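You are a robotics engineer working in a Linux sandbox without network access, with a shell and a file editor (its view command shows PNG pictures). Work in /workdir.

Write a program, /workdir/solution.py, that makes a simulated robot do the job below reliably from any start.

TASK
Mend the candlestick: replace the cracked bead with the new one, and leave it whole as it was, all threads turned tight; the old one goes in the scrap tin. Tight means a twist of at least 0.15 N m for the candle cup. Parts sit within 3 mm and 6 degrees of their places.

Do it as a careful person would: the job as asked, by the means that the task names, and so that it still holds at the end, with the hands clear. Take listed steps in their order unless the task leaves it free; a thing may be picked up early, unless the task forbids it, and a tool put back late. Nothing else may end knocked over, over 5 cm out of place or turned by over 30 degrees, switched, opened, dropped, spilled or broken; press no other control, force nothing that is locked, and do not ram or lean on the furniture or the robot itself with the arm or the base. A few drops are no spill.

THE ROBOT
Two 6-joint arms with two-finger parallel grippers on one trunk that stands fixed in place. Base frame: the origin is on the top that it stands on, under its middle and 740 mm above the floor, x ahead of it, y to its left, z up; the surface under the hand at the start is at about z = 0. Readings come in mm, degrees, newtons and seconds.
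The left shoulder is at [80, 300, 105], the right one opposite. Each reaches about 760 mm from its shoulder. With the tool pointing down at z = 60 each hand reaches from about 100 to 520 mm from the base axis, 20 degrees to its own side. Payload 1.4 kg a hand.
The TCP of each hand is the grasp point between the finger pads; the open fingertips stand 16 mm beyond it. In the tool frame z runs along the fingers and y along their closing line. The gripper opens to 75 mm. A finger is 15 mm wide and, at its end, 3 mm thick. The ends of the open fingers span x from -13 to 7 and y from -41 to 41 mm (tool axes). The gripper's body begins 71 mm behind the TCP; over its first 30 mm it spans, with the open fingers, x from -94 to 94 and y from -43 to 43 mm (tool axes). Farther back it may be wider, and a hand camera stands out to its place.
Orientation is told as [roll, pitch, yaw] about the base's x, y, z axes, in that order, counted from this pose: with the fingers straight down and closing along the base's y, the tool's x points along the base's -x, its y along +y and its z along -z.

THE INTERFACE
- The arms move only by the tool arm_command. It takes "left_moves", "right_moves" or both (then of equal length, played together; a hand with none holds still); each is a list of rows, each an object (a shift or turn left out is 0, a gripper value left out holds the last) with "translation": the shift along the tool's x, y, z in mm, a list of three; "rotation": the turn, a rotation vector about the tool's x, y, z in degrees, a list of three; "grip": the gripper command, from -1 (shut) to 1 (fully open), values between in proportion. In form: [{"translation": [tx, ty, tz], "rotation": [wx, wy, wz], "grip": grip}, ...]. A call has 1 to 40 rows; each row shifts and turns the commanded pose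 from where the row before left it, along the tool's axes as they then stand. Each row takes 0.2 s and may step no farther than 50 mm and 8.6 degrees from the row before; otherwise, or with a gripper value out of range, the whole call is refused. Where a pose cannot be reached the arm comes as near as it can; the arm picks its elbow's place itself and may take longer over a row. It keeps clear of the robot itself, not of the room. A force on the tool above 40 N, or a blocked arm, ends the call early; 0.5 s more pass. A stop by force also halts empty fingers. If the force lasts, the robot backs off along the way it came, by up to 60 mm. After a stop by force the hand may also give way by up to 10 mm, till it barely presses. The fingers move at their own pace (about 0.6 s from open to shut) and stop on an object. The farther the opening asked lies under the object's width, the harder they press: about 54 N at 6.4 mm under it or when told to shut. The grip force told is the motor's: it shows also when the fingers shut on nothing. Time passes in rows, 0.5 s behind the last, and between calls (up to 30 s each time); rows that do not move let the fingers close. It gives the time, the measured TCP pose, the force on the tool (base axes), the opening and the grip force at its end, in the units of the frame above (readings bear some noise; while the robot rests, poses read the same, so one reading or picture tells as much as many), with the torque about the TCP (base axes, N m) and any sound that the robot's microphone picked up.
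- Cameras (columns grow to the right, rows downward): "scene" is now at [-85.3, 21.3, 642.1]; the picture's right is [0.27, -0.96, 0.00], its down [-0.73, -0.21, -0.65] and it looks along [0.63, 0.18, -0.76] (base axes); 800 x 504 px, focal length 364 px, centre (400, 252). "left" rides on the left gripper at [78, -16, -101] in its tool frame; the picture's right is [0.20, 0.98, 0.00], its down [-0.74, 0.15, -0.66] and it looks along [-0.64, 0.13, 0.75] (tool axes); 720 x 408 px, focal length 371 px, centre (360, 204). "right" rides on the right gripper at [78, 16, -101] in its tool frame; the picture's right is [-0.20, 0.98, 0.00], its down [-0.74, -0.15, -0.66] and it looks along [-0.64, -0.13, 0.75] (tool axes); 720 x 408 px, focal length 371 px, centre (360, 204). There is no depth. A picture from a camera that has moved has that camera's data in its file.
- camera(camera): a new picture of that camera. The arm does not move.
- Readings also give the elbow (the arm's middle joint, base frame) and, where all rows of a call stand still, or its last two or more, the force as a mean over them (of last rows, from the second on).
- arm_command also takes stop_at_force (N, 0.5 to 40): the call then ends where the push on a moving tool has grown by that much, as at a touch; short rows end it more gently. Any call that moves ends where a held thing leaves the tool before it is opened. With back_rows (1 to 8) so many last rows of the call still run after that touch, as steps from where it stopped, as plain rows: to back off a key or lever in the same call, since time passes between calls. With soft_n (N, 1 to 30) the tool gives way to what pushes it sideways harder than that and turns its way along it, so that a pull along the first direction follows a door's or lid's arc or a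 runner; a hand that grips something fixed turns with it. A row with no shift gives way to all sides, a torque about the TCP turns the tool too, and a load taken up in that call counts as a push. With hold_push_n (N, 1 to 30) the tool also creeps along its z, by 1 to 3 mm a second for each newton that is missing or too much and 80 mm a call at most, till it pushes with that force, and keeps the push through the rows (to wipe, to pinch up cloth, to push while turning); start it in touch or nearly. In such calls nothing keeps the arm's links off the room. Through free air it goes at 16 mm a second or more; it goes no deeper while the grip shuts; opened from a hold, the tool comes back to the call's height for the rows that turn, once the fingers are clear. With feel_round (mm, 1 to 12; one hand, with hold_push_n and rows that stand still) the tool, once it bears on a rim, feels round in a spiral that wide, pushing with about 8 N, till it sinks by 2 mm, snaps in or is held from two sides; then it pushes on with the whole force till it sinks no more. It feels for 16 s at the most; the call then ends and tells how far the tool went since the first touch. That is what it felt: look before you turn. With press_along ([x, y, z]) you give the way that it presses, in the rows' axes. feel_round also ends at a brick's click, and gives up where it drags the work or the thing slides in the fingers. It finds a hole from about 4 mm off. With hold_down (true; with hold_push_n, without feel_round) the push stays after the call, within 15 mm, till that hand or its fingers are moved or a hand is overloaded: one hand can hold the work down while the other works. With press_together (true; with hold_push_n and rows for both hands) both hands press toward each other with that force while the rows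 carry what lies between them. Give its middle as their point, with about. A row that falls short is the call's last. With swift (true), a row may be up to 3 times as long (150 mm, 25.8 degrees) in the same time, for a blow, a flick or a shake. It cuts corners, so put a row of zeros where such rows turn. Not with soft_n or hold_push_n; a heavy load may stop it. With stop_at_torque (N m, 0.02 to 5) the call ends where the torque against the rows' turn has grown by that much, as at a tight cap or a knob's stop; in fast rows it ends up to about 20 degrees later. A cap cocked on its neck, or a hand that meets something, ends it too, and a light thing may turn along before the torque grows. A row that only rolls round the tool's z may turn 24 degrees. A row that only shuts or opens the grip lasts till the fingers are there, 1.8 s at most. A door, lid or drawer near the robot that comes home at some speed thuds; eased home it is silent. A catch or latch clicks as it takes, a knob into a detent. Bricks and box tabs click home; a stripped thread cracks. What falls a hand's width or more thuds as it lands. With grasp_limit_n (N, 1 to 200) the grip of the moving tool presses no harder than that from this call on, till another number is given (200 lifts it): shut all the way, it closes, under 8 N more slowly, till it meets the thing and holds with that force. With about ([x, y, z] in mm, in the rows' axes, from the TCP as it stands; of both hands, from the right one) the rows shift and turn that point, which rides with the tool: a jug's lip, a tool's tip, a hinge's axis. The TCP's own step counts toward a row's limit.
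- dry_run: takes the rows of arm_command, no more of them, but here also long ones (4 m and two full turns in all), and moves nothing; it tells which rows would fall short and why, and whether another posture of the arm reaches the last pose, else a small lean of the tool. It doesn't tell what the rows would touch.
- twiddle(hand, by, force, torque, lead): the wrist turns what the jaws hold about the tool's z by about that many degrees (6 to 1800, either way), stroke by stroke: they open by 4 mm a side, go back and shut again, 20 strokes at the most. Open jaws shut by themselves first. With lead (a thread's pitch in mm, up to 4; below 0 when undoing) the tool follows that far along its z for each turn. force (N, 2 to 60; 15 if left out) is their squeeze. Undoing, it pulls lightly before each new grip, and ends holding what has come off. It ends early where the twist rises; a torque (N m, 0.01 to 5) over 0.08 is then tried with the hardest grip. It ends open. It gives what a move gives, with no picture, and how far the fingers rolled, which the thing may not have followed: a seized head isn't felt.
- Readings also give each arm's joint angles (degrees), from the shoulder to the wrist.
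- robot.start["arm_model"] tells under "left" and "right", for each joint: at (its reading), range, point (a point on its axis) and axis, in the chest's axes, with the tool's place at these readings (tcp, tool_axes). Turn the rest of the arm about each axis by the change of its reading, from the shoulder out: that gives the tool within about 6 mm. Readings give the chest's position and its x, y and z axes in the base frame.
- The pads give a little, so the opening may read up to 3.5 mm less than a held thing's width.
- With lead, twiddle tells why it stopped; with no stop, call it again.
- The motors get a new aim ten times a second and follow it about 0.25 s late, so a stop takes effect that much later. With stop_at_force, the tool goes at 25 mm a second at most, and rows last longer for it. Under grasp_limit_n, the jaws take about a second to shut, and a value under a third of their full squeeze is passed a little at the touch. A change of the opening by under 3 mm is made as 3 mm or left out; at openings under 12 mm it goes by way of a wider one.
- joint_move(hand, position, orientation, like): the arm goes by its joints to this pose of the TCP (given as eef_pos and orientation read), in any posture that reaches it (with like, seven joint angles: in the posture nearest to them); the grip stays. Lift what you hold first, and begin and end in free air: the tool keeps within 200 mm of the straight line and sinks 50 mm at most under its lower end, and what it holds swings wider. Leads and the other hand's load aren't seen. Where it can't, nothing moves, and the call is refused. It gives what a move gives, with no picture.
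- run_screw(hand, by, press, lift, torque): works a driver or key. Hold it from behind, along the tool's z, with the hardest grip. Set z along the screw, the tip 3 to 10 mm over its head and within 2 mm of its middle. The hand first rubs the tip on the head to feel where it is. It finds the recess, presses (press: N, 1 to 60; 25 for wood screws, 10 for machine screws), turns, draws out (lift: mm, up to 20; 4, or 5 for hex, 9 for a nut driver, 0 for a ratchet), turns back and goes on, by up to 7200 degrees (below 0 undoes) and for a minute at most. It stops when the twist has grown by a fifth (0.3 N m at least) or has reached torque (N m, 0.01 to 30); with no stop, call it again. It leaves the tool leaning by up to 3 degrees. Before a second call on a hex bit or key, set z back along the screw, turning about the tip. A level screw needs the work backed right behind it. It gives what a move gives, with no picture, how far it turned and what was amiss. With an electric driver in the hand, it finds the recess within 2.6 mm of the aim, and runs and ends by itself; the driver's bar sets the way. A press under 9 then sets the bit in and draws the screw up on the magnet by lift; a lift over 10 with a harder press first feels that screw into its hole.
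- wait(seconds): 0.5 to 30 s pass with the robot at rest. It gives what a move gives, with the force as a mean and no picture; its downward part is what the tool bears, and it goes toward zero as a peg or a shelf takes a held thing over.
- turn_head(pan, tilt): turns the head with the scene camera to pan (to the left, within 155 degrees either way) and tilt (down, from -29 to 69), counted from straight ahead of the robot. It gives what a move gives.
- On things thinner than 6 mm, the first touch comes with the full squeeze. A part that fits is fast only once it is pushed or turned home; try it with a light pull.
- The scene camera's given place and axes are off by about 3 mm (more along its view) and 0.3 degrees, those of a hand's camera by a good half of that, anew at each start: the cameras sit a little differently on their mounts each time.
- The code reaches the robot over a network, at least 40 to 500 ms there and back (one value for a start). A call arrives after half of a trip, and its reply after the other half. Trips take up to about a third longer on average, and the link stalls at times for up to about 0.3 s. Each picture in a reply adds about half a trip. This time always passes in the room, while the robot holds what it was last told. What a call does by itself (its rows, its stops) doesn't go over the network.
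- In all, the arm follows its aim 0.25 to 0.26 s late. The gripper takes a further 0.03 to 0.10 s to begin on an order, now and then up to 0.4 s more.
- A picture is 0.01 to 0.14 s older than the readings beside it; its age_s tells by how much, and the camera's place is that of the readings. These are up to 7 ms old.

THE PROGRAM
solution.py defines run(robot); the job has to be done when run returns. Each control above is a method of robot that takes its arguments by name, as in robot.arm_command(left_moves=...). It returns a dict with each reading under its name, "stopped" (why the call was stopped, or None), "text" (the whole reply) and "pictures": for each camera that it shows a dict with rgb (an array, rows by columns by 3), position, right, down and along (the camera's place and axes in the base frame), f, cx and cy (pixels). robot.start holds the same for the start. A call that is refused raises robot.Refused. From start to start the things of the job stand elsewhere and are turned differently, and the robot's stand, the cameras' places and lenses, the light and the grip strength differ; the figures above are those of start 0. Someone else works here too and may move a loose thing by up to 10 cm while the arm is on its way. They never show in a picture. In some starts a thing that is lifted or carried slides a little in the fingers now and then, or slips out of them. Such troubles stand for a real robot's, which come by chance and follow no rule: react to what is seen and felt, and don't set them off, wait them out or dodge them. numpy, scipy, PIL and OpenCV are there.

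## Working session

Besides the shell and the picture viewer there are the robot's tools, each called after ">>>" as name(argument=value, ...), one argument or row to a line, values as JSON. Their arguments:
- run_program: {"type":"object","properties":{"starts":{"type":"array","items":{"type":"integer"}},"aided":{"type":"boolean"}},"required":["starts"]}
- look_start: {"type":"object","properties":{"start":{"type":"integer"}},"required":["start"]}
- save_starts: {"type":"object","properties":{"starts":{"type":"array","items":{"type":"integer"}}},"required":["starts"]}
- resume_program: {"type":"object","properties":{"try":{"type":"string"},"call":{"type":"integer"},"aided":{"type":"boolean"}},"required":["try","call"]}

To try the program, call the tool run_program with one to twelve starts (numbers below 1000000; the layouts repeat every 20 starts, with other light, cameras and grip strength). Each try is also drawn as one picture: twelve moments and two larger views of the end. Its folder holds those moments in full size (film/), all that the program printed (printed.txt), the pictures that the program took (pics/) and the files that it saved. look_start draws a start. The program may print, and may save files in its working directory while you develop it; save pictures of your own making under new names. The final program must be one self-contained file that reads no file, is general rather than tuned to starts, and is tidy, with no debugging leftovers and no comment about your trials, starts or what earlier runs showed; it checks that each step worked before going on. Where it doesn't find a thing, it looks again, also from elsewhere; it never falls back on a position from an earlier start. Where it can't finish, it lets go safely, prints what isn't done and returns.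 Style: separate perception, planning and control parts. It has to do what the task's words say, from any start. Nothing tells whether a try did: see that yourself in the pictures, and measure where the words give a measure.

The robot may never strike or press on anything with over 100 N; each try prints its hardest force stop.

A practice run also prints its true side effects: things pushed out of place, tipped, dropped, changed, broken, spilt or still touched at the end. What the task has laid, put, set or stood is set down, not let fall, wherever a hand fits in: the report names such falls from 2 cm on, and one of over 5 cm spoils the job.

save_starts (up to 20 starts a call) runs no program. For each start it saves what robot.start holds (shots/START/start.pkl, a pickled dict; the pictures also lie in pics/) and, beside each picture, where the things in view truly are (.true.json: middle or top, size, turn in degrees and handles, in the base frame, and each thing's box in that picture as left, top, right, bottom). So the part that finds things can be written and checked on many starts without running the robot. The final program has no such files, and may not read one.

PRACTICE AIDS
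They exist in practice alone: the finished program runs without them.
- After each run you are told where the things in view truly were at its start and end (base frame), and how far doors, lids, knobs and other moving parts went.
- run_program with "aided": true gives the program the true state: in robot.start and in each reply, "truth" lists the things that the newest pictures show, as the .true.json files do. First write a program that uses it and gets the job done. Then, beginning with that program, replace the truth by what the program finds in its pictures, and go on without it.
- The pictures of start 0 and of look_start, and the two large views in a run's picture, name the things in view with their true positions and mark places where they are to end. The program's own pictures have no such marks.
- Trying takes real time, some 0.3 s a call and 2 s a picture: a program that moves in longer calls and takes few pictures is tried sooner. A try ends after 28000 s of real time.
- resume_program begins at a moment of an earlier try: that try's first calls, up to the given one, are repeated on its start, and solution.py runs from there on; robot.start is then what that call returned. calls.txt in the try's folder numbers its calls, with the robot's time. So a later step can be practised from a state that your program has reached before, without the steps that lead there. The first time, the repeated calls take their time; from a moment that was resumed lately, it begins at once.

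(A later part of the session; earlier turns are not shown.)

```bash
cd /workdir/dev; ls; wc -l src/*.py exp/harness.py sim.py; cat src/10_geometry.py src/15_parts.py src/20_calibration.py
```

```text
ba.py
ba2.py
bak
base.py
e1.py
e2.py
ed.py
exp
fitm.py
fitm2.py
kin.py
lg.sh
lib.py
mk.sh
mkr.sh
ov.py
plot.py
py
rec.py
sheet.py
sim.py
simall.sh
src
src_v1
st.py
t10.py
t11.py
t12.py
t13.py
t14.py
t15.py
t16.py
t17.py
t18.py
t19.py
t20.py
t21.py
t22.py
t23.py
t24.py
t25.py
t26.py
t27.py
t28.py
t29.py
t3.py
t30.py
t31.py
t32.py
t33.py
t34.py
t35.py
t36.py
t37.py
t38.py
t4.py
t40.py
t41.py
t5.py
t6.py
t7.py
t8.py
t9.py
t_cal.py
t_tip.py
t_tip2.py
x.sh
x2.sh
   193 src/10_geometry.py
    88 src/15_parts.py
   294 src/20_calibration.py
   113 src/30_outlines.py
   208 src/40_things.py
   368 src/50_planning.py
   166 src/60_arm.py
   251 src/70_scout.py
   433 src/80_job.py
   135 exp/harness.py
    66 sim.py
  2315 total
import contextlib
import copy
import itertools
from dataclasses import dataclass

import cv2
import numpy as np
from scipy import ndimage, sparse
from scipy.sparse.csgraph import dijkstra
from scipy.spatial.distance import cdist
from scipy.spatial.transform import Rotation

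# ======================================================================================
# Geometry: poses are 4 x 4 matrices, lengths are in mm and angles in degrees.
# ======================================================================================

UP = np.array([0.0, 0.0, 1.0])
FINGERS_DOWN = np.diag([-1.0, 1.0, -1.0])


def rot(axis, angle):
    """Rotation matrix about the x (0), y (1) or z (2) axis."""
    c, s = np.cos(np.radians(angle)), np.sin(np.radians(angle))
    i, j = (axis + 1) % 3, (axis + 2) % 3
    matrix = np.eye(3)
    matrix[i, i], matrix[i, j], matrix[j, i], matrix[j, j] = c, -s, s, c
    return matrix


def from_rotvec(vector):
    return Rotation.from_rotvec(vector, degrees=True).as_matrix()


def to_rotvec(matrix):
    return Rotation.from_matrix(matrix).as_rotvec(degrees=True)


def make_pose(position, axes=None):
    pose = np.eye(4)
    pose[:3, 3] = position
    if axes is not None:
        pose[:3, :3] = axes
    return pose


def inverse(pose):
    return make_pose(-pose[:3, :3].T @ pose[:3, 3], pose[:3, :3].T)


def apply(pose, points):
    return np.asarray(points, float) @ pose[:3, :3].T + pose[:3, 3]


def shifted(pose, shift):
    return make_pose(pose[:3, 3] + shift, pose[:3, :3])


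def unit(vector):
    return vector / np.linalg.norm(vector, axis=-1, keepdims=True)


def heading_of(vector):
    return np.degrees(np.arctan2(vector[1], vector[0]))


def tilt_of(pose):
    """The angle of a pose's z axis from the vertical."""
    return np.degrees(np.arccos(np.clip(pose[2, 2], -1, 1)))


def ahead(heading):
    """Level unit vector with this heading."""
    return rot(2, heading)[:, 0]


def at_height(point, z):
    return np.array([point[0], point[1], z], float)


def apart(first, second):
    """Level distance between two points."""
    return np.hypot(first[0] - second[0], first[1] - second[1])


def crossing(points, directions):
    """The point nearest to all the lines that run through these points in these directions."""
    across = np.eye(3) - unit(directions)[:, :, None] * unit(directions)[:, None]
    return np.linalg.solve(across.sum(axis=0), np.einsum("nij,nj->i", across, points))


def leaning(heading, lean):
    """Tool axes with level jaws, the fingers leaning from straight down toward the heading."""
    return rot(2, heading) @ rot(1, -lean) @ FINGERS_DOWN


def blend(first, last, step, turn):
    """Poses on the straight way from first (left out) to last, step mm and turn degrees apart."""
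    shift = last[:3, 3] - first[:3, 3]
    vector = to_rotvec(last[:3, :3] @ first[:3, :3].T)
    count = int(np.ceil(max(np.linalg.norm(shift) / step, np.linalg.norm(vector) / turn, 1e-6)))
    return [make_pose(first[:3, 3] + shift * t, from_rotvec(vector * t) @ first[:3, :3])
            for t in np.arange(1, count + 1) / count]


def read_tool_pose(reply, side):
    turn = Rotation.from_euler("xyz", reply[side + "_orientation"], degrees=True).as_matrix()
    return make_pose(reply[side + "_eef_pos"], turn @ FINGERS_DOWN)


def read_camera_pose(picture):
    axes = np.array([picture["right"], picture["down"], picture["along"]]).T
    return make_pose(picture["position"], Rotation.from_matrix(axes).as_matrix())


class Kinematics:
    """One arm's chain, with the errors that lie between its motor readings and the true hand."""

    SHOULDER_OFFSET, UPPER_ARM, FOREARM, FOREARM_BEND, WRIST = 20.0, 264.06, 252.24, 13.75, 73.9
    TCP_FROM_WRIST = np.array([44.0, 0.0, 166.3])
    LINK_WEIGHTS = np.array([14.4, 9.6, 4.6, 11.3])            # N: upper arm, forearm, wrist, hand
    SAG = np.array([0.0, 0.045, 0.05, 0.15, 0.65, 0.0])        # degrees for each N m on a joint

    def __init__(self, side, start):
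        model = start["arm_model"][side]
        self.sign = 1.0 if side == "left" else -1.0
        self.base = at_height(model["point"][0], start["chest position"][2])
        self.limits = np.delete(np.array(model["range"], float), 2, axis=0)
        self.told_mount = inverse(read_tool_pose(start, side)) @ read_camera_pose(start["pictures"][side])
        self.mount = self.told_mount.copy()
        self.zero_errors = np.zeros(6)
        self.base_error = np.zeros(3)

    def chain(self, q):
        """The ideal tool pose at these joint angles, with each joint's axis and a point on it."""
        s = self.sign
        plane = rot(2, -s * q[0])
        shoulder = self.base + plane[:, 0] * self.SHOULDER_OFFSET
        elbow = shoulder + (plane @ rot(1, q[1]))[:, 2] * self.UPPER_ARM
        hinge = elbow + (plane @ rot(1, q[1] + q[2] - self.FOREARM_BEND))[:, 2] * self.FOREARM
        link = plane @ rot(1, q[1] + q[2] + q[3])
        wrist = hinge + link[:, 2] * self.WRIST
        tool = link @ rot(0, -s * (q[4] - 90)) @ rot(2, -s * q[5])
        axes = np.array([-s * UP, plane[:, 1], plane[:, 1], plane[:, 1], -s * link[:, 0], -s * tool[:, 2]])
        points = np.array([self.base, shoulder, elbow, hinge, wrist, wrist])
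        return make_pose(wrist + tool @ self.TCP_FROM_WRIST, tool), axes, points

    def solve(self, pose):
        """The ideal joint angles for a tool pose; the arm is stretched where it is too far."""
        x, y, z = pose[:3, 3] - pose[:3, :3] @ self.TCP_FROM_WRIST - self.base
        bearing = heading_of((x, y))
        tool = rot(2, -bearing) @ pose[:3, :3]
        swing = np.degrees(np.arcsin(np.clip(tool[1, 2], -1, 1)))
        pitch = (np.degrees(np.arctan2(tool[0, 2], tool[2, 2])) + 60) % 360 - 60
        out = np.hypot(x, y) - self.SHOULDER_OFFSET - self.WRIST * np.sin(np.radians(pitch))
        up = z - self.WRIST * np.cos(np.radians(pitch))
        a, b = self.UPPER_ARM, self.FOREARM
        bend = np.arccos(np.clip((out ** 2 + up ** 2 - a ** 2 - b ** 2) / (2 * a * b), -1, 1))
        shoulder = np.degrees(np.arctan2(out, up) - np.arctan2(b * np.sin(bend), a + b * np.cos(bend)))
        elbow = np.degrees(bend) + self.FOREARM_BEND
        roll = heading_of(((rot(1, pitch) @ rot(0, -swing)).T @ tool)[:, 0])
        s = self.sign
        return np.array([-s * bearing, shoulder, elbow, pitch - shoulder - elbow, 90 + s * swing, -s * roll])

    def weight_torques(self, q):
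        pose, axes, points = self.chain(q)
        centres = np.vstack([(points[1:4] + points[2:5]) / 2, points[4] + 60 * pose[:3, 2]])
        torques = np.zeros(6)
        for joint in range(1, 5):
            lever = self.LINK_WEIGHTS[joint - 1:] @ (centres[joint - 1:] - points[joint]) / 1000
            torques[joint] = axes[joint, 1] * lever[0] - axes[joint, 0] * lever[1]
        return torques

    def link_angles(self, motors):
        return motors + self.zero_errors + self.SAG * self.weight_torques(motors)

    def true_pose(self, motors):
        return shifted(self.chain(self.link_angles(motors))[0], self.base_error)

    def motors_for(self, true_pose):
        q = self.solve(shifted(true_pose, -self.base_error)) - self.zero_errors
        return q - self.SAG * self.weight_torques(q)

    def motors_at(self, picture):
        return self.solve(read_camera_pose(picture) @ inverse(self.told_mount))

    def slack(self, true_pose):
        """Degrees that the tightest joint has left at this pose; below 0 it is out of reach."""
        q = self.solve(shifted(true_pose, -self.base_error))
        stretch, fold = q[2] - self.FOREARM_BEND - 15, 155 - q[2]
        q -= self.zero_errors
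        return min((q - self.limits[:, 0]).min(), (self.limits[:, 1] - q).min(), stretch, fold)


# ======================================================================================
# The candlestick: each piece is a turned shape, given as (radius, height) from below.
# ======================================================================================


@dataclass(frozen=True, eq=False)
class Part:
    name: str
    flank: np.ndarray
    grip_height: float
    lean: float = 45.0            # of the fingers; a low part needs more, for the hand to clear the rod
    bore: float = 3.7             # radius of the opening in its top
    slide: float = 0.0            # the last bit of its way down the rod, which the hand does not carry it
    rests: tuple = (0, 90)        # the tilts at which it may lie on the table
    colour: str = "silver"

    @property
    def height(self):
        return self.flank[-1, 1]

    @property
    def radius(self):
        return self.flank[:, 0].max()

    @property
    def profile(self):
        return np.vstack([(3.7, 0), self.flank, (self.bore, self.height)])

    @property
    def reversible(self):
        return max(self.rests) < 180

    def middle(self, pose):
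        return apply(pose, self.height / 2 * UP)

    def depth(self, tilt):
        """How far it reaches below its middle at this tilt."""
        sine, cosine = np.abs(np.sin(np.radians(tilt))), np.cos(np.radians(tilt))
        return np.max((self.flank - (0, self.height / 2)) @ (sine, -cosine))

    def posed(self, middle, tilt=0.0, heading=0.0):
        """Its pose with its middle here, and its top tilted toward the heading."""
        return make_pose(middle, rot(2, heading) @ rot(1, tilt)) @ make_pose(-self.height / 2 * UP)


def bead_flank(radius, height, flat):
    angles = np.linspace(-1, 1, 9) * np.arccos(flat / radius)
    return np.c_[radius * np.cos(angles), height / 2 * (1 + np.sin(angles) / np.sin(angles[-1]))]


FOOT = np.array([(47, 0), (47, 4.5), (44, 7.5), (35, 13), (24, 18), (14, 22.5), (12, 25), (12, 33),
                 (13.5, 33.5), (13.5, 36)])
ROD_RADIUS, ROD_TOP = 3.0, 170.0
COLLAR_FLANK = np.array([(14, 0), (14, 12)])

BEAD_RESTS = (0, 40, 65, 90)
OLD_BEAD = Part("cracked bead", bead_flank(17.7, 28, 6), 16, lean=57, rests=BEAD_RESTS, colour="green")
NEW_BEAD = Part("new bead", OLD_BEAD.flank, 16, lean=49, slide=11, rests=BEAD_RESTS, colour="green")
LOWER_COLLAR = Part("lower collar", COLLAR_FLANK, 12)
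BALUSTER = Part("baluster", np.array([(11.5, 0), (11.5, 3), (8, 6), (9.2, 12), (13, 22), (14.9, 29), (14.5, 34),
                                      (12.5, 38), (10, 40)]), 32, rests=(0, 84, 180))
UPPER_COLLAR = Part("upper collar", COLLAR_FLANK, 12)
RED_BEAD = Part("red bead", bead_flank(13, 20, 4.5), 13.5, rests=BEAD_RESTS, colour="red")
DRIP_PAN = Part("drip pan", np.array([(11, 0), (12, 3), (27, 7.5), (27, 13.5)]), 13, rests=(0, 25, 75, 180))
CUP = Part("candle cup", np.array([(11, 0), (11.5, 3), (14.8, 7.5), (14.8, 32), (17, 35), (17, 37.5)]), 34,
           bore=11.5, slide=4, rests=(0, 84, 180))
ABOVE_BEAD = [LOWER_COLLAR, BALUSTER, UPPER_COLLAR, RED_BEAD, DRIP_PAN]
AS_FOUND, MENDED = [OLD_BEAD, *ABOVE_BEAD, CUP], [NEW_BEAD, *ABOVE_BEAD, CUP]
THREAD_TURNS, THREAD_PITCH = 4, 1.0


def stack_height(parts):
    """Height above the table of the top of these parts, threaded on the foot in this order."""
    return FOOT[-1, 1] + sum(part.height for part in parts)


def upper_end(profile, height=128.0):
    first = np.argmax(profile[:, 1] > height)
    radius = np.interp(height, profile[first - 1:first + 1, 1], profile[first - 1:first + 1, 0])
    return np.vstack([(radius, height), profile[first:]])


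def stack_profile(parts, cup_rise=0.0):
    pieces = [FOOT] + [part.flank + (0, stack_height(parts[:n]) + cup_rise * (part is CUP))
                       for n, part in enumerate(parts)]
    top = pieces[-1][-1, 1]
    rod = [(ROD_RADIUS, top), (ROD_RADIUS, ROD_TOP - 1.5), (ROD_RADIUS - 1.5, ROD_TOP), (0, ROD_TOP)]
    return np.vstack(pieces + [[(CUP.bore, top)] if CUP in parts else rod])
# ======================================================================================
# Perception, part 1: pictures, and the calibration of the arms on the printed leaflet.
# ======================================================================================

# Only where the search for the leaflet begins.
LEAFLET_ABOUT = make_pose((555, 60, 130), rot(1, 30) @ np.array([[0, 0, 1], [-1, 0, 0], [0, -1, 0]]))


class View:
    """A picture together with the pose of the camera that took it."""

    def __init__(self, picture, pose=None):
        self.rgb = np.ascontiguousarray(picture["rgb"], np.uint8)
        self.pose = read_camera_pose(picture) if pose is None else pose
        self.focal = picture["f"]
        self.centre = np.array([picture["cx"], picture["cy"]]) - 0.5
        self.size = np.array(self.rgb.shape[1::-1])

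    @property
    def origin(self):
        return self.pose[:3, 3]

    def project(self, points):
        local = apply(inverse(self.pose), points)
        return self.centre + self.focal * local[..., :2] / np.maximum(local[..., 2:], 1.0)

    def rays(self, pixels):
        flat = (np.asarray(pixels, float) - self.centre) / self.focal
        return np.concatenate([flat, np.ones_like(flat[..., :1])], axis=-1) @ self.pose[:3, :3].T

    def on_level(self, pixels, z):
        rays = self.rays(pixels)
        return self.origin + rays * (z - self.origin[2]) / np.minimum(rays[..., 2:], -1e-3)

    def shows(self, pixels, margin=2):
        return np.all((pixels >= margin) & (pixels < self.size - margin), axis=-1)

    def homography(self, plane):
        """From the x, y of a plane, given as a pose whose axes may be scaled, to pixels."""
        lens = np.array([[self.focal, 0, self.centre[0]], [0, self.focal, self.centre[1]], [0, 0, 1]])
        return lens @ (inverse(self.pose) @ plane)[:3][:, [0, 1, 3]]


def map_points(homography, points):
    mapped = np.c_[points, np.ones(len(points))] @ homography.T
    return mapped[:, :2] / mapped[:, 2:]


class Calibration:
    """Bundle adjustment of both arms' errors on the print of the leaflet, which is flat.

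    The leaflet's pose has x to its right, y down its face and z into it.
    """

    SCALE = 1.4                                   # px for each mm of a straightened picture
    PATCH, SEARCH = 12, 6
    PLAY = np.array([0.06, 0.03, 0.03, 0.04, 0.1, 0.05])
    ARM_PRIOR = np.array([3, 1, 1, 5, 5, 5] + [15, 15, 8] + [0.5] * 3 + [0.2] * 3, float)
    SCENE_PRIOR = np.array([3, 3, 3, 0.3, 0.3, 0.3])
    OPEN_FINGERTIPS = np.array([[5.5, -39, 14.7], [5.5, 39, 14.7]])

    def __init__(self, arms, scene_picture):
        self.arms = arms
        self.scene = View(scene_picture)
        self.told_scene = self.scene.pose.copy()
        self.shots = []
        self.play = np.zeros((0, 6))
        self.mounts = {side: arm.told_mount for side, arm in arms.items()}
        self.errors = {side: np.zeros(15) for side in arms}
        self.scene_error = np.zeros(6)
        self.leaflet = LEAFLET_ABOUT.copy()
        self.marks = np.zeros((0, 2))

    def add(self, side, motors, picture):
        self.shots.append((side, motors, View(picture)))
        self.play = np.vstack([self.play, np.zeros(6)])
        self._pose_views()

    def views(self):
        return [view for _, _, view in self.shots] + [self.scene]

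    def locate_cameras(self):
        """Places each hand's camera by the fingertips, which stand still in all its pictures."""
        for side, arm in self.arms.items():
            views = [view for shot_side, _, view in self.shots if shot_side == side]
            red = cv2.GaussianBlur(np.median([view.rgb[..., 0] for view in views], axis=0), (0, 0), 0.7)
            view = copy.copy(views[0])
            view.pose = arm.told_mount
            tips = [dark_tip(red, pixel) for pixel in view.project(self.OPEN_FINGERTIPS)]
            place = crossing(self.OPEN_FINGERTIPS, view.rays(tips))
            if np.linalg.norm(place - view.origin) < 8:
                self.mounts[side] = make_pose(place, view.pose[:3, :3])
        self._pose_views()

    def locate_leaflet(self):
        """A first fit, on features that the hands' pictures share with the scene picture."""
        half_size = np.array([520, 260])
        sift = cv2.SIFT_create(contrastThreshold=0.02)
        features = []
        for view in self.views():
            grey, usable, to_view = self._straighten(view, half_size, 1.0)
            keys, codes = sift.detectAndCompute(grey, usable)
            features.append((np.float32([key.pt for key in keys]), codes, to_view))
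        places, codes, to_scene = features.pop()
        sightings = []
        for index, (own_places, own_codes, to_view) in enumerate(features):
            if len(own_places) < 10 or len(places) < 10:
                continue
            pairs = np.array([(best.queryIdx, best.trainIdx) for best, second
                              in cv2.BFMatcher().knnMatch(codes, own_codes, 2)
                              if best.distance < 0.8 * second.distance])
            if len(pairs) < 12:
                continue
            _, agree = cv2.findHomography(places[pairs[:, 0]], own_places[pairs[:, 1]], cv2.RANSAC, 3.0)
            if agree is not None and agree.sum() >= 12:
                pairs = pairs[agree[:, 0] > 0]
                pixels = map_points(to_view, own_places[pairs[:, 1]])
                sightings += [(index, mark, *pixel) for mark, pixel in zip(pairs[:, 0], pixels)]
        if len({sighting[0] for sighting in sightings}) < 3:
            return False
        sightings = np.array(sightings)
        used, sightings[:, 1] = np.unique(sightings[:, 1].astype(int), return_inverse=True)
        in_scene = np.c_[np.full(len(used), len(self.shots)), np.arange(len(used)),
                         map_points(to_scene, places[used])]
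        self.marks = places[used].astype(float) - half_size
        self._adjust(np.vstack([sightings, in_scene]), noise=0.7, rounds=14)
        middle = np.percentile(self.marks, [3, 97], axis=0).mean(axis=0)
        self.leaflet = self.leaflet @ make_pose([*middle, 0])
        self.marks -= middle
        return True

    def refine(self):
        """A fine fit on patches of print; gives how many pictures of each hand agree with it."""
        half_size = np.array([230, 170])
        flats = [self._straighten(view, half_size, self.SCALE) for view in self.views()]
        details = [self._detail(grey) for grey, _, _ in flats]
        weights = np.array([usable for _, usable, _ in flats], np.float32)
        template = (np.array(details) * weights).sum(axis=0) / np.maximum(weights.sum(axis=0), 1)
        edge = self.PATCH + self.SEARCH
        inner = np.zeros(template.shape, np.uint8)
        inner[edge:-edge, edge:-edge] = weights.sum(axis=0)[edge:-edge, edge:-edge] >= 3
        corners = cv2.goodFeaturesToTrack(template, 180, 0.02, 14, mask=inner, blockSize=7)
        if corners is None:
            return {side: 0 for side in self.arms}
        corners = corners[:, 0].round().astype(int)
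        sightings = []
        for index, ((_, usable, to_view), detail) in enumerate(zip(flats, details)):
            for mark, corner in enumerate(corners):
                place = self._match_patch(template, detail, usable, corner)
                if place is not None:
                    sightings.append((index, mark, *map_points(to_view, place[None])[0]))
        sightings = np.array(sightings)
        self.marks = corners / self.SCALE - half_size
        misses = self._adjust(sightings, noise=0.2, rounds=6)
        counts = np.bincount(sightings[misses < 0.5, 0].astype(int), minlength=len(flats))
        return {side: sum(count >= 25 for count, shot in zip(counts, self.shots) if shot[0] == side)
                for side in self.arms}

    def scene_view(self, picture):
        """A scene picture, with the camera's place corrected as it was for the calibration."""
        return View(picture, read_camera_pose(picture) @ inverse(self.told_scene) @ self.scene.pose)

    def lower_world(self, height):
        """Shifts all that was calibrated, so that a level at this height comes to z = 0."""
        for errors in self.errors.values():
            errors[8] -= height
        self.scene_error[:3] -= height * self.told_scene[2, :3]
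        self.leaflet = shifted(self.leaflet, -height * UP)
        self._pose_views()

    def _straighten(self, view, half_size, scale):
        """The picture as seen square on the leaflet, where it is usable, and the way back."""
        plane = self.leaflet @ make_pose([*-half_size, 0], np.eye(3) / scale)
        to_view, size = view.homography(plane), tuple(int(n) for n in 2 * half_size * scale)
        grey = cv2.warpPerspective(cv2.cvtColor(view.rgb, cv2.COLOR_RGB2GRAY), to_view, size,
                                   flags=cv2.WARP_INVERSE_MAP | cv2.INTER_CUBIC)
        block = np.ones((int(11 * scale),) * 2, np.uint8)
        dark = cv2.GaussianBlur(grey, (0, 0), 2) < 0.35 * np.percentile(view.rgb, 90)
        hidden = cv2.dilate(cv2.morphologyEx(dark.astype(np.uint8), cv2.MORPH_OPEN, block), block)
        return grey, 1 - hidden, to_view

    @staticmethod
    def _detail(grey):
        grey = grey.astype(np.float32) + 5
        return cv2.GaussianBlur(grey, (0, 0), 0.8) / cv2.GaussianBlur(grey, (0, 0), 6)

    def _match_patch(self, template, detail, usable, corner):
        (x, y), r, w = corner, self.PATCH, self.PATCH + self.SEARCH
        window = np.s_[y - w:y + w + 1, x - w:x + w + 1]
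        if not usable[window].all():
            return None
        score = cv2.matchTemplate(detail[window], template[y - r:y + r + 1, x - r:x + r + 1],
                                  cv2.TM_CCOEFF_NORMED)
        row, column = np.unravel_index(score.argmax(), score.shape)
        if score[row, column] < 0.7 or not 0 < min(row, column) <= max(row, column) < 2 * self.SEARCH:
            return None
        fine = [peak_shift(*score[row, column - 1:column + 2]), peak_shift(*score[row - 1:row + 2, column])]
        return corner + np.array([column, row]) - self.SEARCH + fine

    def _pose_views(self):
        """Sets each camera by the present estimate.

        Gives for each view the unknowns that it hangs on, and the shift and turn they give it.
        """
        first = {side: 15 * n for n, side in enumerate(self.arms)}
        for side, arm in self.arms.items():
            errors = self.errors[side]
            arm.zero_errors, arm.base_error = errors[:6], errors[6:9]
            arm.mount = self.mounts[side] @ make_pose(errors[9:12], from_rotvec(errors[12:]))
        links = []
        for index, (side, motors, view) in enumerate(self.shots):
            arm = self.arms[side]
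            tool, axes, points = arm.chain(arm.link_angles(motors) + self.play[index])
            view.pose = shifted(tool, arm.base_error) @ arm.mount
            turns = np.radians(axes)
            joints = np.c_[np.cross(turns, view.origin - arm.base_error - points), turns].T
            effect = np.hstack([joints, np.eye(6, 3), own_motion(view.pose), joints])
            links.append((np.r_[first[side] + np.arange(15), 36 + 6 * index + np.arange(6)], effect))
        self.scene.pose = self.told_scene @ make_pose(self.scene_error[:3], from_rotvec(self.scene_error[3:]))
        return links + [(30 + np.arange(6), own_motion(self.scene.pose))]

    def _adjust(self, sightings, noise, rounds):
        """Gauss-Newton on rows of (view, mark, column, row); gives each row's miss in pixels."""
        priors = np.r_[self.ARM_PRIOR, self.ARM_PRIOR, self.SCENE_PRIOR, np.tile(self.PLAY, len(self.shots))]
        plane_at, marks_at = len(priors), len(priors) + 3
        stiffness = np.r_[priors ** -2.0, 1e-4, 1e-2, 1e-2, np.full(self.marks.size, 1e-4)]
        misses = np.zeros(len(sightings))
        for count in range(rounds):
            state = np.r_[np.concatenate(list(self.errors.values())), self.scene_error, self.play.ravel()]
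            normal, slope = np.diag(stiffness), np.zeros(len(stiffness))
            slope[:plane_at] = state * stiffness[:plane_at]
            trust = noise * max(2.0, 4.0 ** (rounds / 2 - count))
            for index, (view, (columns, effect)) in enumerate(zip(self.views(), self._pose_views())):
                rows = np.flatnonzero(sightings[:, 0] == index)
                marks = sightings[rows, 1].astype(int)
                flat = self.marks[marks]
                points = apply(self.leaflet, np.c_[flat, np.zeros(len(flat))])
                miss = view.project(points) - sightings[rows, 2:]
                misses[rows] = np.linalg.norm(miss, axis=1)
                by_point = pixel_slopes(view, points)
                by_camera = np.concatenate([-by_point, np.cross(by_point, (points - view.origin)[:, None])], 2)
                by_leaflet = by_point @ self.leaflet[:3, :3]
                lift = np.c_[np.ones(len(flat)), np.radians(flat[:, 1]), -np.radians(flat[:, 0])]
                values = np.concatenate([by_camera @ effect, by_leaflet[..., 2:] * lift[:, None],
                                         by_leaflet[..., :2]], axis=2)
                where = np.c_[np.tile(np.r_[columns, plane_at + np.arange(3)], (len(marks), 1)),
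                              marks_at + 2 * marks, marks_at + 2 * marks + 1]
                root = 1 / noise / np.sqrt(1 + (misses[rows] / trust) ** 2)
                jacobian = sparse.csr_matrix(
                    ((values * root[:, None, None]).ravel(), np.repeat(where, 2, axis=0).ravel(),
                     np.arange(2 * len(marks) + 1) * where.shape[1]), shape=(2 * len(marks), len(slope)))
                normal += (jacobian.T @ jacobian).toarray()
                slope += jacobian.T @ (miss * root[:, None]).ravel()
            step = -np.linalg.solve(normal, slope)
            state += step[:plane_at]
            self.errors = dict(zip(self.arms, state[:30].reshape(2, 15)))
            self.scene_error, self.play = state[30:36], state[36:].reshape(-1, 6)
            depth, *tilts = step[plane_at:marks_at]
            self.leaflet = self.leaflet @ make_pose([0, 0, depth], from_rotvec([*tilts, 0]))
            self.marks = self.marks + step[marks_at:].reshape(-1, 2)
        self._pose_views()
        return misses


def dark_tip(grey, near):
    """The topmost point of the dark wedge at this pixel."""
    x, y = near.round().astype(int) - 25
    window = cv2.resize(grey[y:y + 50, x:x + 50], None, fx=8, fy=8, interpolation=cv2.INTER_CUBIC)
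    labels, _ = ndimage.label(window <= np.percentile(window, [3, 70]).mean())
    rows, columns = np.nonzero(labels == np.bincount(labels[labels > 0]).argmax())
    return (np.array([columns[rows < rows.min() + 24].mean(), rows.min()]) + 0.5) / 8 - 0.5 + (x, y)


def own_motion(pose):
    """Shift (mm) and turn (radians) in the base's axes for unit steps along a pose's own axes."""
    motion = np.zeros((6, 6))
    motion[:3, :3], motion[3:, 3:] = pose[:3, :3], np.radians(pose[:3, :3])
    return motion


def pixel_slopes(view, points):
    """How each point's pixel moves as the point moves: one 2 x 3 matrix a point."""
    local = apply(inverse(view.pose), points)
    slopes = np.zeros((len(local), 2, 3))
    slopes[:, 0, 0] = slopes[:, 1, 1] = 1
    slopes[:, :, 2] = -local[:, :2] / local[:, 2:]
    return view.focal / local[:, 2, None, None] * slopes @ view.pose[:3, :3].T


def peak_shift(before, top, after):
    """Where the parabola through three evenly spaced values peaks, counted from the middle one."""
    return 0.5 * (before - after) / np.minimum(before - 2 * top + after, -1e-9)
```

```bash
cd /workdir/dev; cat src/30_outlines.py
```

```text
# ======================================================================================
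# Perception, part 2: fitting the outline of a turned shape to the edges in pictures.
# ======================================================================================


def outline(profile, eye, spacing=1.5):
    """The edges that an eye sees of a turned shape: points and directions, in the shape's frame."""
    profile = profile[np.r_[True, np.linalg.norm(np.diff(profile, axis=0), axis=1) > 1e-6]]
    steps = np.diff(profile, axis=0)
    normals = unit(steps)[:, ::-1] * (1, -1)
    distance, bearing = np.hypot(eye[0], eye[1]), np.arctan2(eye[1], eye[0])
    # A band between two corners faces the eye where  across * cos(angle from the eye) > rise.
    across = normals[:, 0] * distance
    rise = normals[:, 0] * profile[:-1, 0] + normals[:, 1] * (profile[:-1, 1] - eye[2])
    rows = []                                     # radius, height, angle, and the edge's direction
    for n, (radius, height) in enumerate(profile):
        angles = np.linspace(-np.pi, np.pi, int(2 * np.pi * radius / spacing), endpoint=False)
        bands = slice(max(n - 1, 0), n + 1)
        facing = across[bands, None] * np.cos(angles) > rise[bands, None]
        sharp = len(facing) == 1 or normals[n - 1] @ normals[n] < 0.72
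        rows += [(radius, height, angle, 0, 1, 0) for angle in angles[facing.any(0) & (sharp | ~facing.all(0))]]
    for n in np.flatnonzero(np.abs(rise) < across):
        count = max(1, round(np.linalg.norm(steps[n]) / spacing))
        rows += [(*(profile[n] + steps[n] * (k + 0.5) / count), side * np.arccos(rise[n] / across[n]),
                  steps[n, 0], 0, steps[n, 1]) for k in range(count) for side in (-1, 1)]
    radius, height, angle, outward, around, upward = np.array(rows).T
    c, s = np.cos(angle + bearing), np.sin(angle + bearing)
    points = np.c_[radius * c, radius * s, height]
    directions = unit(np.c_[outward * c - around * s, outward * s + around * c, upward])
    way = points[:, None] + unit(eye - points)[:, None] * np.geomspace(1.5, 120, 36)[:, None]
    reach = np.interp(way[..., 2], profile[:, 1] + 1e-6 * np.arange(len(profile)), profile[:, 0], 0, 0)
    seen = np.all(np.hypot(way[..., 0], way[..., 1]) > reach - 0.4, axis=1)
    return points[seen], directions[seen]


class Edges:
    """The colour edges of one view, at several sharpnesses."""

    def __init__(self, view, hidden=None):
        self.view = view
        self.hidden = np.zeros(view.rgb.shape[:2], bool) if hidden is None else hidden
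        self.tensors = {}

    def _tensor(self, blur):
        """For each pixel xx, xy and yy of the colour's slope, scaled to about 1 on the crest of an edge."""
        if blur not in self.tensors:
            colour = cv2.GaussianBlur(self.view.rgb.astype(np.float32), (0, 0), blur)
            grey = colour.mean(axis=2, keepdims=True)
            x, y = (cv2.Sobel(colour - 0.6 * grey, cv2.CV_32F, n, 1 - n, ksize=1) * np.hypot(blur, 1.0)
                    / (grey + 0.25 * grey.mean()) for n in (1, 0))
            tensor = np.dstack([(x * x).sum(2), (x * y).sum(2), (y * y).sum(2)])
            strength = tensor[..., 0] + tensor[..., 2]
            strength = (strength + cv2.dilate(strength, np.ones((2 * round(blur) + 1,) * 2))) / 2
            tensor /= (strength + 0.05 * np.sqrt(strength) + 0.03 ** 2)[..., None]
            tensor[self.hidden] = 0
            self.tensors[blur] = tensor
        return self.tensors[blur]

    def sees(self, points):
        pixels = np.float32(self.view.project(points))[None]
        return cv2.remap(np.uint8(~self.hidden), pixels, None, cv2.INTER_NEAREST)[0] > 0

    def support(self, points, directions, shifts, blur):
        """For each shift of the edge points, how well each lies on an edge that runs its way."""
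        along = unit(np.einsum("nij,nj->ni", pixel_slopes(self.view, points), directions)).astype(np.float32)
        local = (np.float32(apply(inverse(self.view.pose), points).T)
                 + np.float32(shifts @ self.view.pose[:3, :3])[..., None])
        flat = self.view.focal * local[:, :2] / np.maximum(local[:, 2:], 1)
        columns, rows = (np.float32(flat[:, n] + self.view.centre[n]) for n in (0, 1))
        xx, xy, yy = np.moveaxis(cv2.remap(self._tensor(blur), columns, rows, cv2.INTER_LINEAR), 2, 0)
        lengthwise = xx * along[:, 0] ** 2 + 2 * xy * along[:, 0] * along[:, 1] + yy * along[:, 1] ** 2
        return xx + yy - 2 * lengthwise


def outline_support(profile, pose, edges, shifts, blur_mm):
    """Mean support of what the views see of a shape's outline, for each of its shifts."""
    total, count = np.zeros(len(shifts)), 0
    for view_edges in edges:
        eye = apply(inverse(pose), view_edges.view.origin)
        points, directions = outline(profile, eye, max(1.2, blur_mm))
        pixels = blur_mm * view_edges.view.focal / np.linalg.norm(eye)
        blur = 0.8 * 1.6 ** np.clip(round(np.log(pixels / 0.8) / np.log(1.6)), 0, 4)
        total += view_edges.support(apply(pose, points), directions @ pose[:3, :3].T, shifts, blur).sum(axis=1)
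        count += len(points) * max(view_edges.sees(apply(pose, points)).mean(), 0.3)
    return total / count


def fit_outline(profile, pose, edges, reach, axes=None, finest=0.2, trust=0.0):
    """The pose of a shape that fits the views best, and how well (0 to 1).

    It is sought within reach (mm along the given axes, or else its own). A fit that lies more than
    a few millimetres from the given pose has to be better by the share trust.
    """
    spans, axes = np.array(reach, float), pose[:3, :3] if axes is None else axes
    step, best = max(0.5, 2 * finest), np.zeros(3)
    while np.prod(2 * (spans // step) + 1) > 4000:
        step *= 1.15
    ranges = [np.arange(-(span // step), span // step + 1) * step for span in spans]
    while True:
        offsets = np.array(list(itertools.product(*ranges)))
        scores = outline_support(profile, pose, edges, offsets @ axes.T, 0.7 * step)
        nearness = np.exp(-np.sum((best + offsets) ** 2, axis=1) / 50)
        winner = np.argmax(scores * (1 + trust * nearness))
        pose, best = shifted(pose, axes @ offsets[winner]), best + offsets[winner]
        if step <= finest:
            return pose, scores[winner]
        step /= 2
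        ranges = [[k * step for k in range(-3, 4) if abs(at + k * step) <= span] for at, span in zip(best, spans)]


def sight(profile, pose, edges, reach):
    """Like fit_outline in one view: reach is across it, along it and up."""
    return fit_outline(profile, pose, [edges], reach, rot(2, heading_of(pose[:3, 3] - edges.view.origin) - 90))
```

```bash
cd /workdir/dev; cat src/40_things.py
```

```text
# ======================================================================================
# Perception, part 3: finding things on the table.
# ======================================================================================

LEAFLET_HALF_SIZE = np.array([235.0, 170.0])
WORK_AREA = [np.array([x, y, 0.0]) for x in range(110, 480, 90) for y in range(-160, 320, 90)]


def covered_by(view, spheres):
    """Mask of the pixels that these spheres (rows of x, y, z, radius) cover."""
    mask = np.zeros(view.rgb.shape[:2], np.uint8)
    depths = apply(inverse(view.pose), spheres[:, :3])[:, 2]
    for pixel, depth, radius in zip(view.project(spheres[:, :3]), depths, spheres[:, 3]):
        if depth > radius + 45:
            cv2.circle(mask, tuple(int(n) for n in pixel), int(1.2 * view.focal * radius / depth), 1, -1)
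    return mask > 0


def finger_mask(view):
    """Mask of what is as dark as the fingers, with its edges."""
    level = cv2.GaussianBlur(view.rgb.max(axis=2), (0, 0), 0.8)
    dark = np.uint8(level < 0.3 * np.percentile(level, 80))
    return cv2.dilate(cv2.morphologyEx(dark, cv2.MORPH_OPEN, np.ones((5, 5))), np.ones((7, 7))) > 0


def search_outline(profile, edges, places, reach):
    """The best fit of an upright shape within reach (mm) of any of these places."""
    fits = [fit_outline(profile, make_pose(place), edges, (reach, reach, 0), finest=1.5) for place in places]
    return max(fits, key=lambda fit: fit[1])


def find_rod(profile, stick, edges):
    """The candlestick's place where the sights of two level views to its upper end cross.

    Its height is that which the second view gives it.
    """
    eyes, level = np.array([one.view.origin for one in edges]) * (1, 1, 0), stick[2]
    for reach in (15, 4):
        fits = [sight(upper_end(profile), make_pose(at_height(stick, level)), one, (reach, 0, 4.5)) for one in edges]
        places = np.array([pose[:3, 3] for pose, _ in fits])
        stick = at_height(crossing(eyes, places * (1, 1, 0) - eyes), places[1, 2])
    return stick, min(score for _, score in fits)


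def find_in_jaws(part, pose, own_view, side_view):
    """The pose of a held part by a view from the side, and by the hand's own view for its place across."""
    own, side = (Edges(view, finger_mask(view)) for view in (own_view, side_view))
    pose, score = fit_outline(part.profile, pose, [side], (13, 0, 9), trust=0.5)
    own_pose, own_score = sight(part.profile, pose, own, (3, 0, 3))
    places = np.array([own_pose[:3, 3], pose[:3, 3]]) * (1, 1, 0)
    eyes = np.array([own_view.origin, side_view.origin]) * (1, 1, 0)
    return shifted(pose, (crossing(eyes, places - eyes) - places[1]) / 2), (score + own_score) / 2


def find_lying(part, middle, edges):
    """The pose of a part near this place, whichever way it lies, and how well it fits the views.

    Each view is fitted by itself; the place is where their lines of sight cross, or where one meets the table.
    """
    def fit(attitude, reach, finest):
        pose = part.posed(middle, *attitude)
        fits = [fit_outline(part.profile, pose, [one], (reach, reach, 0), one.view.pose[:3, :3], finest)
                for one in edges]
        return np.mean([score for _, score in fits]), np.array([part.middle(pose) for pose, _ in fits]), attitude

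    eyes = np.array([one.view.origin for one in edges])
    resting = [(tilt, heading) for tilt in part.rests for heading in (range(0, 360, 20) if tilt % 180 else [0])]
    for reach, finest in ((18, 1), (7, 0.5)):
        fits = sorted((fit(attitude, reach, finest) for attitude in resting),
                      key=lambda one: -one[0] * (1 + 0.1 * (one[2][0] == 0)))
        score, middles, attitude = fits[0]
        resting = [(0, 0)] + [one[2] for one in fits[:10]]
        if len(edges) == 2:
            middle = crossing(eyes, middles - eyes)
        else:
            middle = edges[0].view.on_level(edges[0].view.project(middles[0]), part.depth(attitude[0]))
    for step in (10, 5) if attitude[0] % 180 else ():
        near = itertools.product(*(angle + np.array([-step, 0, step]) for angle in attitude))
        score, _, attitude = max((fit(one, 6, 0.5) for one in near), key=lambda one: one[0])
    coloured = all(colour_at(one.view, middle) == part.colour for one in edges)
    return part.posed(middle, *attitude), score * coloured


def bare_rod_support(edges, seat, length):
    """How well the view shows both edges of the bare rod, over this length above a place on it."""
    sideways = ahead(heading_of(seat - edges.view.origin) + 90)
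    axis = seat + np.arange(2, length - 1.5, 0.5)[:, None] * UP
    shifts = np.arange(-2, 2.1, 0.25)[:, None] * sideways
    supports = [edges.support(axis + side * ROD_RADIUS * sideways, np.tile(UP, (len(axis), 1)), shifts, 0.8)
                for side in (-0.95, 0.95)]
    return np.mean(supports, axis=2).min(axis=0).max()


def sits_on_rod(part, seat, edges):
    """Whether the views show this part at this place, rather than bare rod (which the cup's flutes mimic)."""
    _, support = fit_outline(part.profile, make_pose(seat), edges, (1, 1, 3), finest=0.5)
    if part is not CUP:
        support -= np.mean([bare_rod_support(one, seat, part.height) for one in edges])
    return support > 0.15


def colour_mask(view, colour):
    red, green, blue = np.moveaxis(cv2.GaussianBlur(view.rgb, (0, 0), 1).astype(np.float32), 2, 0)
    mask = red > 2.2 * green + 8 if colour == "red" else green > 1.15 * np.maximum(red, blue) + 6
    return cv2.morphologyEx(mask.astype(np.uint8), cv2.MORPH_CLOSE, np.ones((5, 5), np.uint8))


def colour_at(view, point):
    """The colour of a part with its middle at this point."""
    disc = cv2.circle(np.zeros(view.rgb.shape[:2], np.uint8), np.int32(view.project(point)).tolist(),
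                      round(10 * view.focal / np.linalg.norm(point - view.origin)), 1, -1)
    return next((colour for colour in ("green", "red")
                 if np.sum(colour_mask(view, colour) * disc) > 0.4 * disc.sum()), "silver")


def shows_tin(edges, place):
    """Whether the red of the tin reaches all round this place, as far as that can be seen."""
    rows, columns = np.nonzero(colour_mask(edges.view, "red"))
    pixels = np.c_[columns, rows]
    pixels = pixels[np.linalg.norm((edges.view.on_level(pixels, 15) - place)[:, :2], axis=1) < 95]
    ring = np.array([at_height(place + 32 * ahead(angle), z) for angle in range(0, 360, 15) for z in (4, 28)])
    seen = edges.view.project(ring[edges.sees(ring)])
    if len(pixels) < 1000 or len(seen) < 10:
        return False
    hull = cv2.convexHull(np.float32(pixels))
    return np.mean([cv2.pointPolygonTest(hull, pixel, False) > 0 for pixel in seen]) > 0.9


def coloured_blobs(view, colour, height, leaflet):
    """Places and areas (square mm) of the red or green patches, taken to lie at this height."""
    blobs = []
    for contour in cv2.findContours(colour_mask(view, colour), cv2.RETR_EXTERNAL, cv2.CHAIN_APPROX_SIMPLE)[0]:
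        pixels = cv2.convexHull(contour)[:, 0]
        moments = cv2.moments(np.float32(view.on_level(pixels, height)[:, :2]))
        if moments["m00"] > 100 and view.shows(pixels).all():
            place = np.array([moments["m10"], moments["m01"], 0]) / moments["m00"] + height * UP
            if np.linalg.norm(place) < 800 and not behind_leaflet(view.origin, place, leaflet):
                blobs.append((at_height(place, 0), moments["m00"]))
    return sorted(blobs, key=lambda blob: -blob[1])


def behind_leaflet(eye, point, leaflet):
    first, last = apply(inverse(leaflet), [eye, point])
    if not first[2] < 0 < last[2]:
        return False
    return np.all(np.abs(first + (last - first) * first[2] / (first[2] - last[2]))[:2] < LEAFLET_HALF_SIZE)


def find_tin(edges, leaflet):
    """The place of the tin, if the view shows all of it."""
    for place, area in coloured_blobs(edges.view, "red", 15, leaflet):
        round_it = np.array([place + 70 * ahead(angle) for angle in range(0, 360, 20)])
        if 7500 < area < 16000 and edges.sees(round_it).all():
            return place
    return None


def find_green_beads(view, leaflet, least_area=350):
    """Places of the green beads; the cracked one shows less green than the new one does."""
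    return [place for place, area in coloured_blobs(view, "green", 18, leaflet) if least_area < area < 4000]


def wood_mask(view):
    """Mask of what has the colour that most of the table before the robot has."""
    colour = np.log(cv2.GaussianBlur(view.rgb, (0, 0), 1.5) + 4.0)
    warmth, greenness = colour[..., 0] - colour[..., 2], colour[..., 1] - colour[..., ::2].mean(axis=2)
    places = view.on_level(np.indices(view.size).T, 0)
    middle = np.linalg.norm(places - (200, 0, 0), axis=2) < 200
    return ((np.abs(warmth - np.median(warmth[middle]) - 0.1) < 0.32)
            & (np.abs(greenness - np.median(greenness[middle])) < 0.1))


def changed_places(before, edges, pad):
    """Where something small lies that an earlier view from the same pose lacks, on the wood or the pad."""
    view = edges.view
    first, last = (np.log(cv2.GaussianBlur(np.float32(one.rgb), (0, 0), 1) + 12) for one in (before, view))
    change = np.uint8(np.clip(128 + 200 * (last - first), 0, 255))
    change = cv2.absdiff(change, cv2.medianBlur(change, 35)).max(axis=2) / 200
    places = view.on_level(np.indices(view.size).T, 12)
    ground = ndimage.binary_erosion(wood_mask(before), iterations=3) | (np.linalg.norm(places - pad, axis=2) < 60)
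    ground &= ~edges.hidden & (np.linalg.norm(places, axis=2) < 850)
    boldness = cv2.GaussianBlur(np.maximum(change - 0.05, 0) * ground, (0, 0), 4)
    peaks = (boldness == cv2.dilate(boldness, np.ones((19, 19)))) & (boldness > 0.008)
    return list(places[peaks][np.argsort(-boldness[peaks])])


class Tabletop:
    """Where the bare wood of the table has been seen."""

    CELL, CORNER, CELLS = 5.0, np.array([-100.0, -700.0]), (160, 280)

    def __init__(self):
        self.bare = np.zeros(self.CELLS, bool)
        self.points = np.dstack([*(np.indices(self.CELLS) * self.CELL + self.CORNER[:, None, None]),
                                 np.zeros(self.CELLS)])

    def add(self, view):
        self.bare |= cv2.remap(np.uint8(wood_mask(view)), np.float32(view.project(self.points)), None,
                               cv2.INTER_NEAREST) > 0

    def left_edge(self):
        """How far to the left the table has been seen to reach; there it meets the wall."""
        strip = (self.points[:, 0, 0] > 380) & (self.points[:, 0, 0] < 600)
        return max(self.points[0, self.bare[strip].mean(axis=0) > 0.5, 1], default=0)

    def is_bare(self, place, radius):
        near = np.linalg.norm(self.points[..., :2] - place[:2], axis=2) < radius
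        return self.bare[near].sum() > 0.96 * np.pi * (radius / self.CELL) ** 2
```

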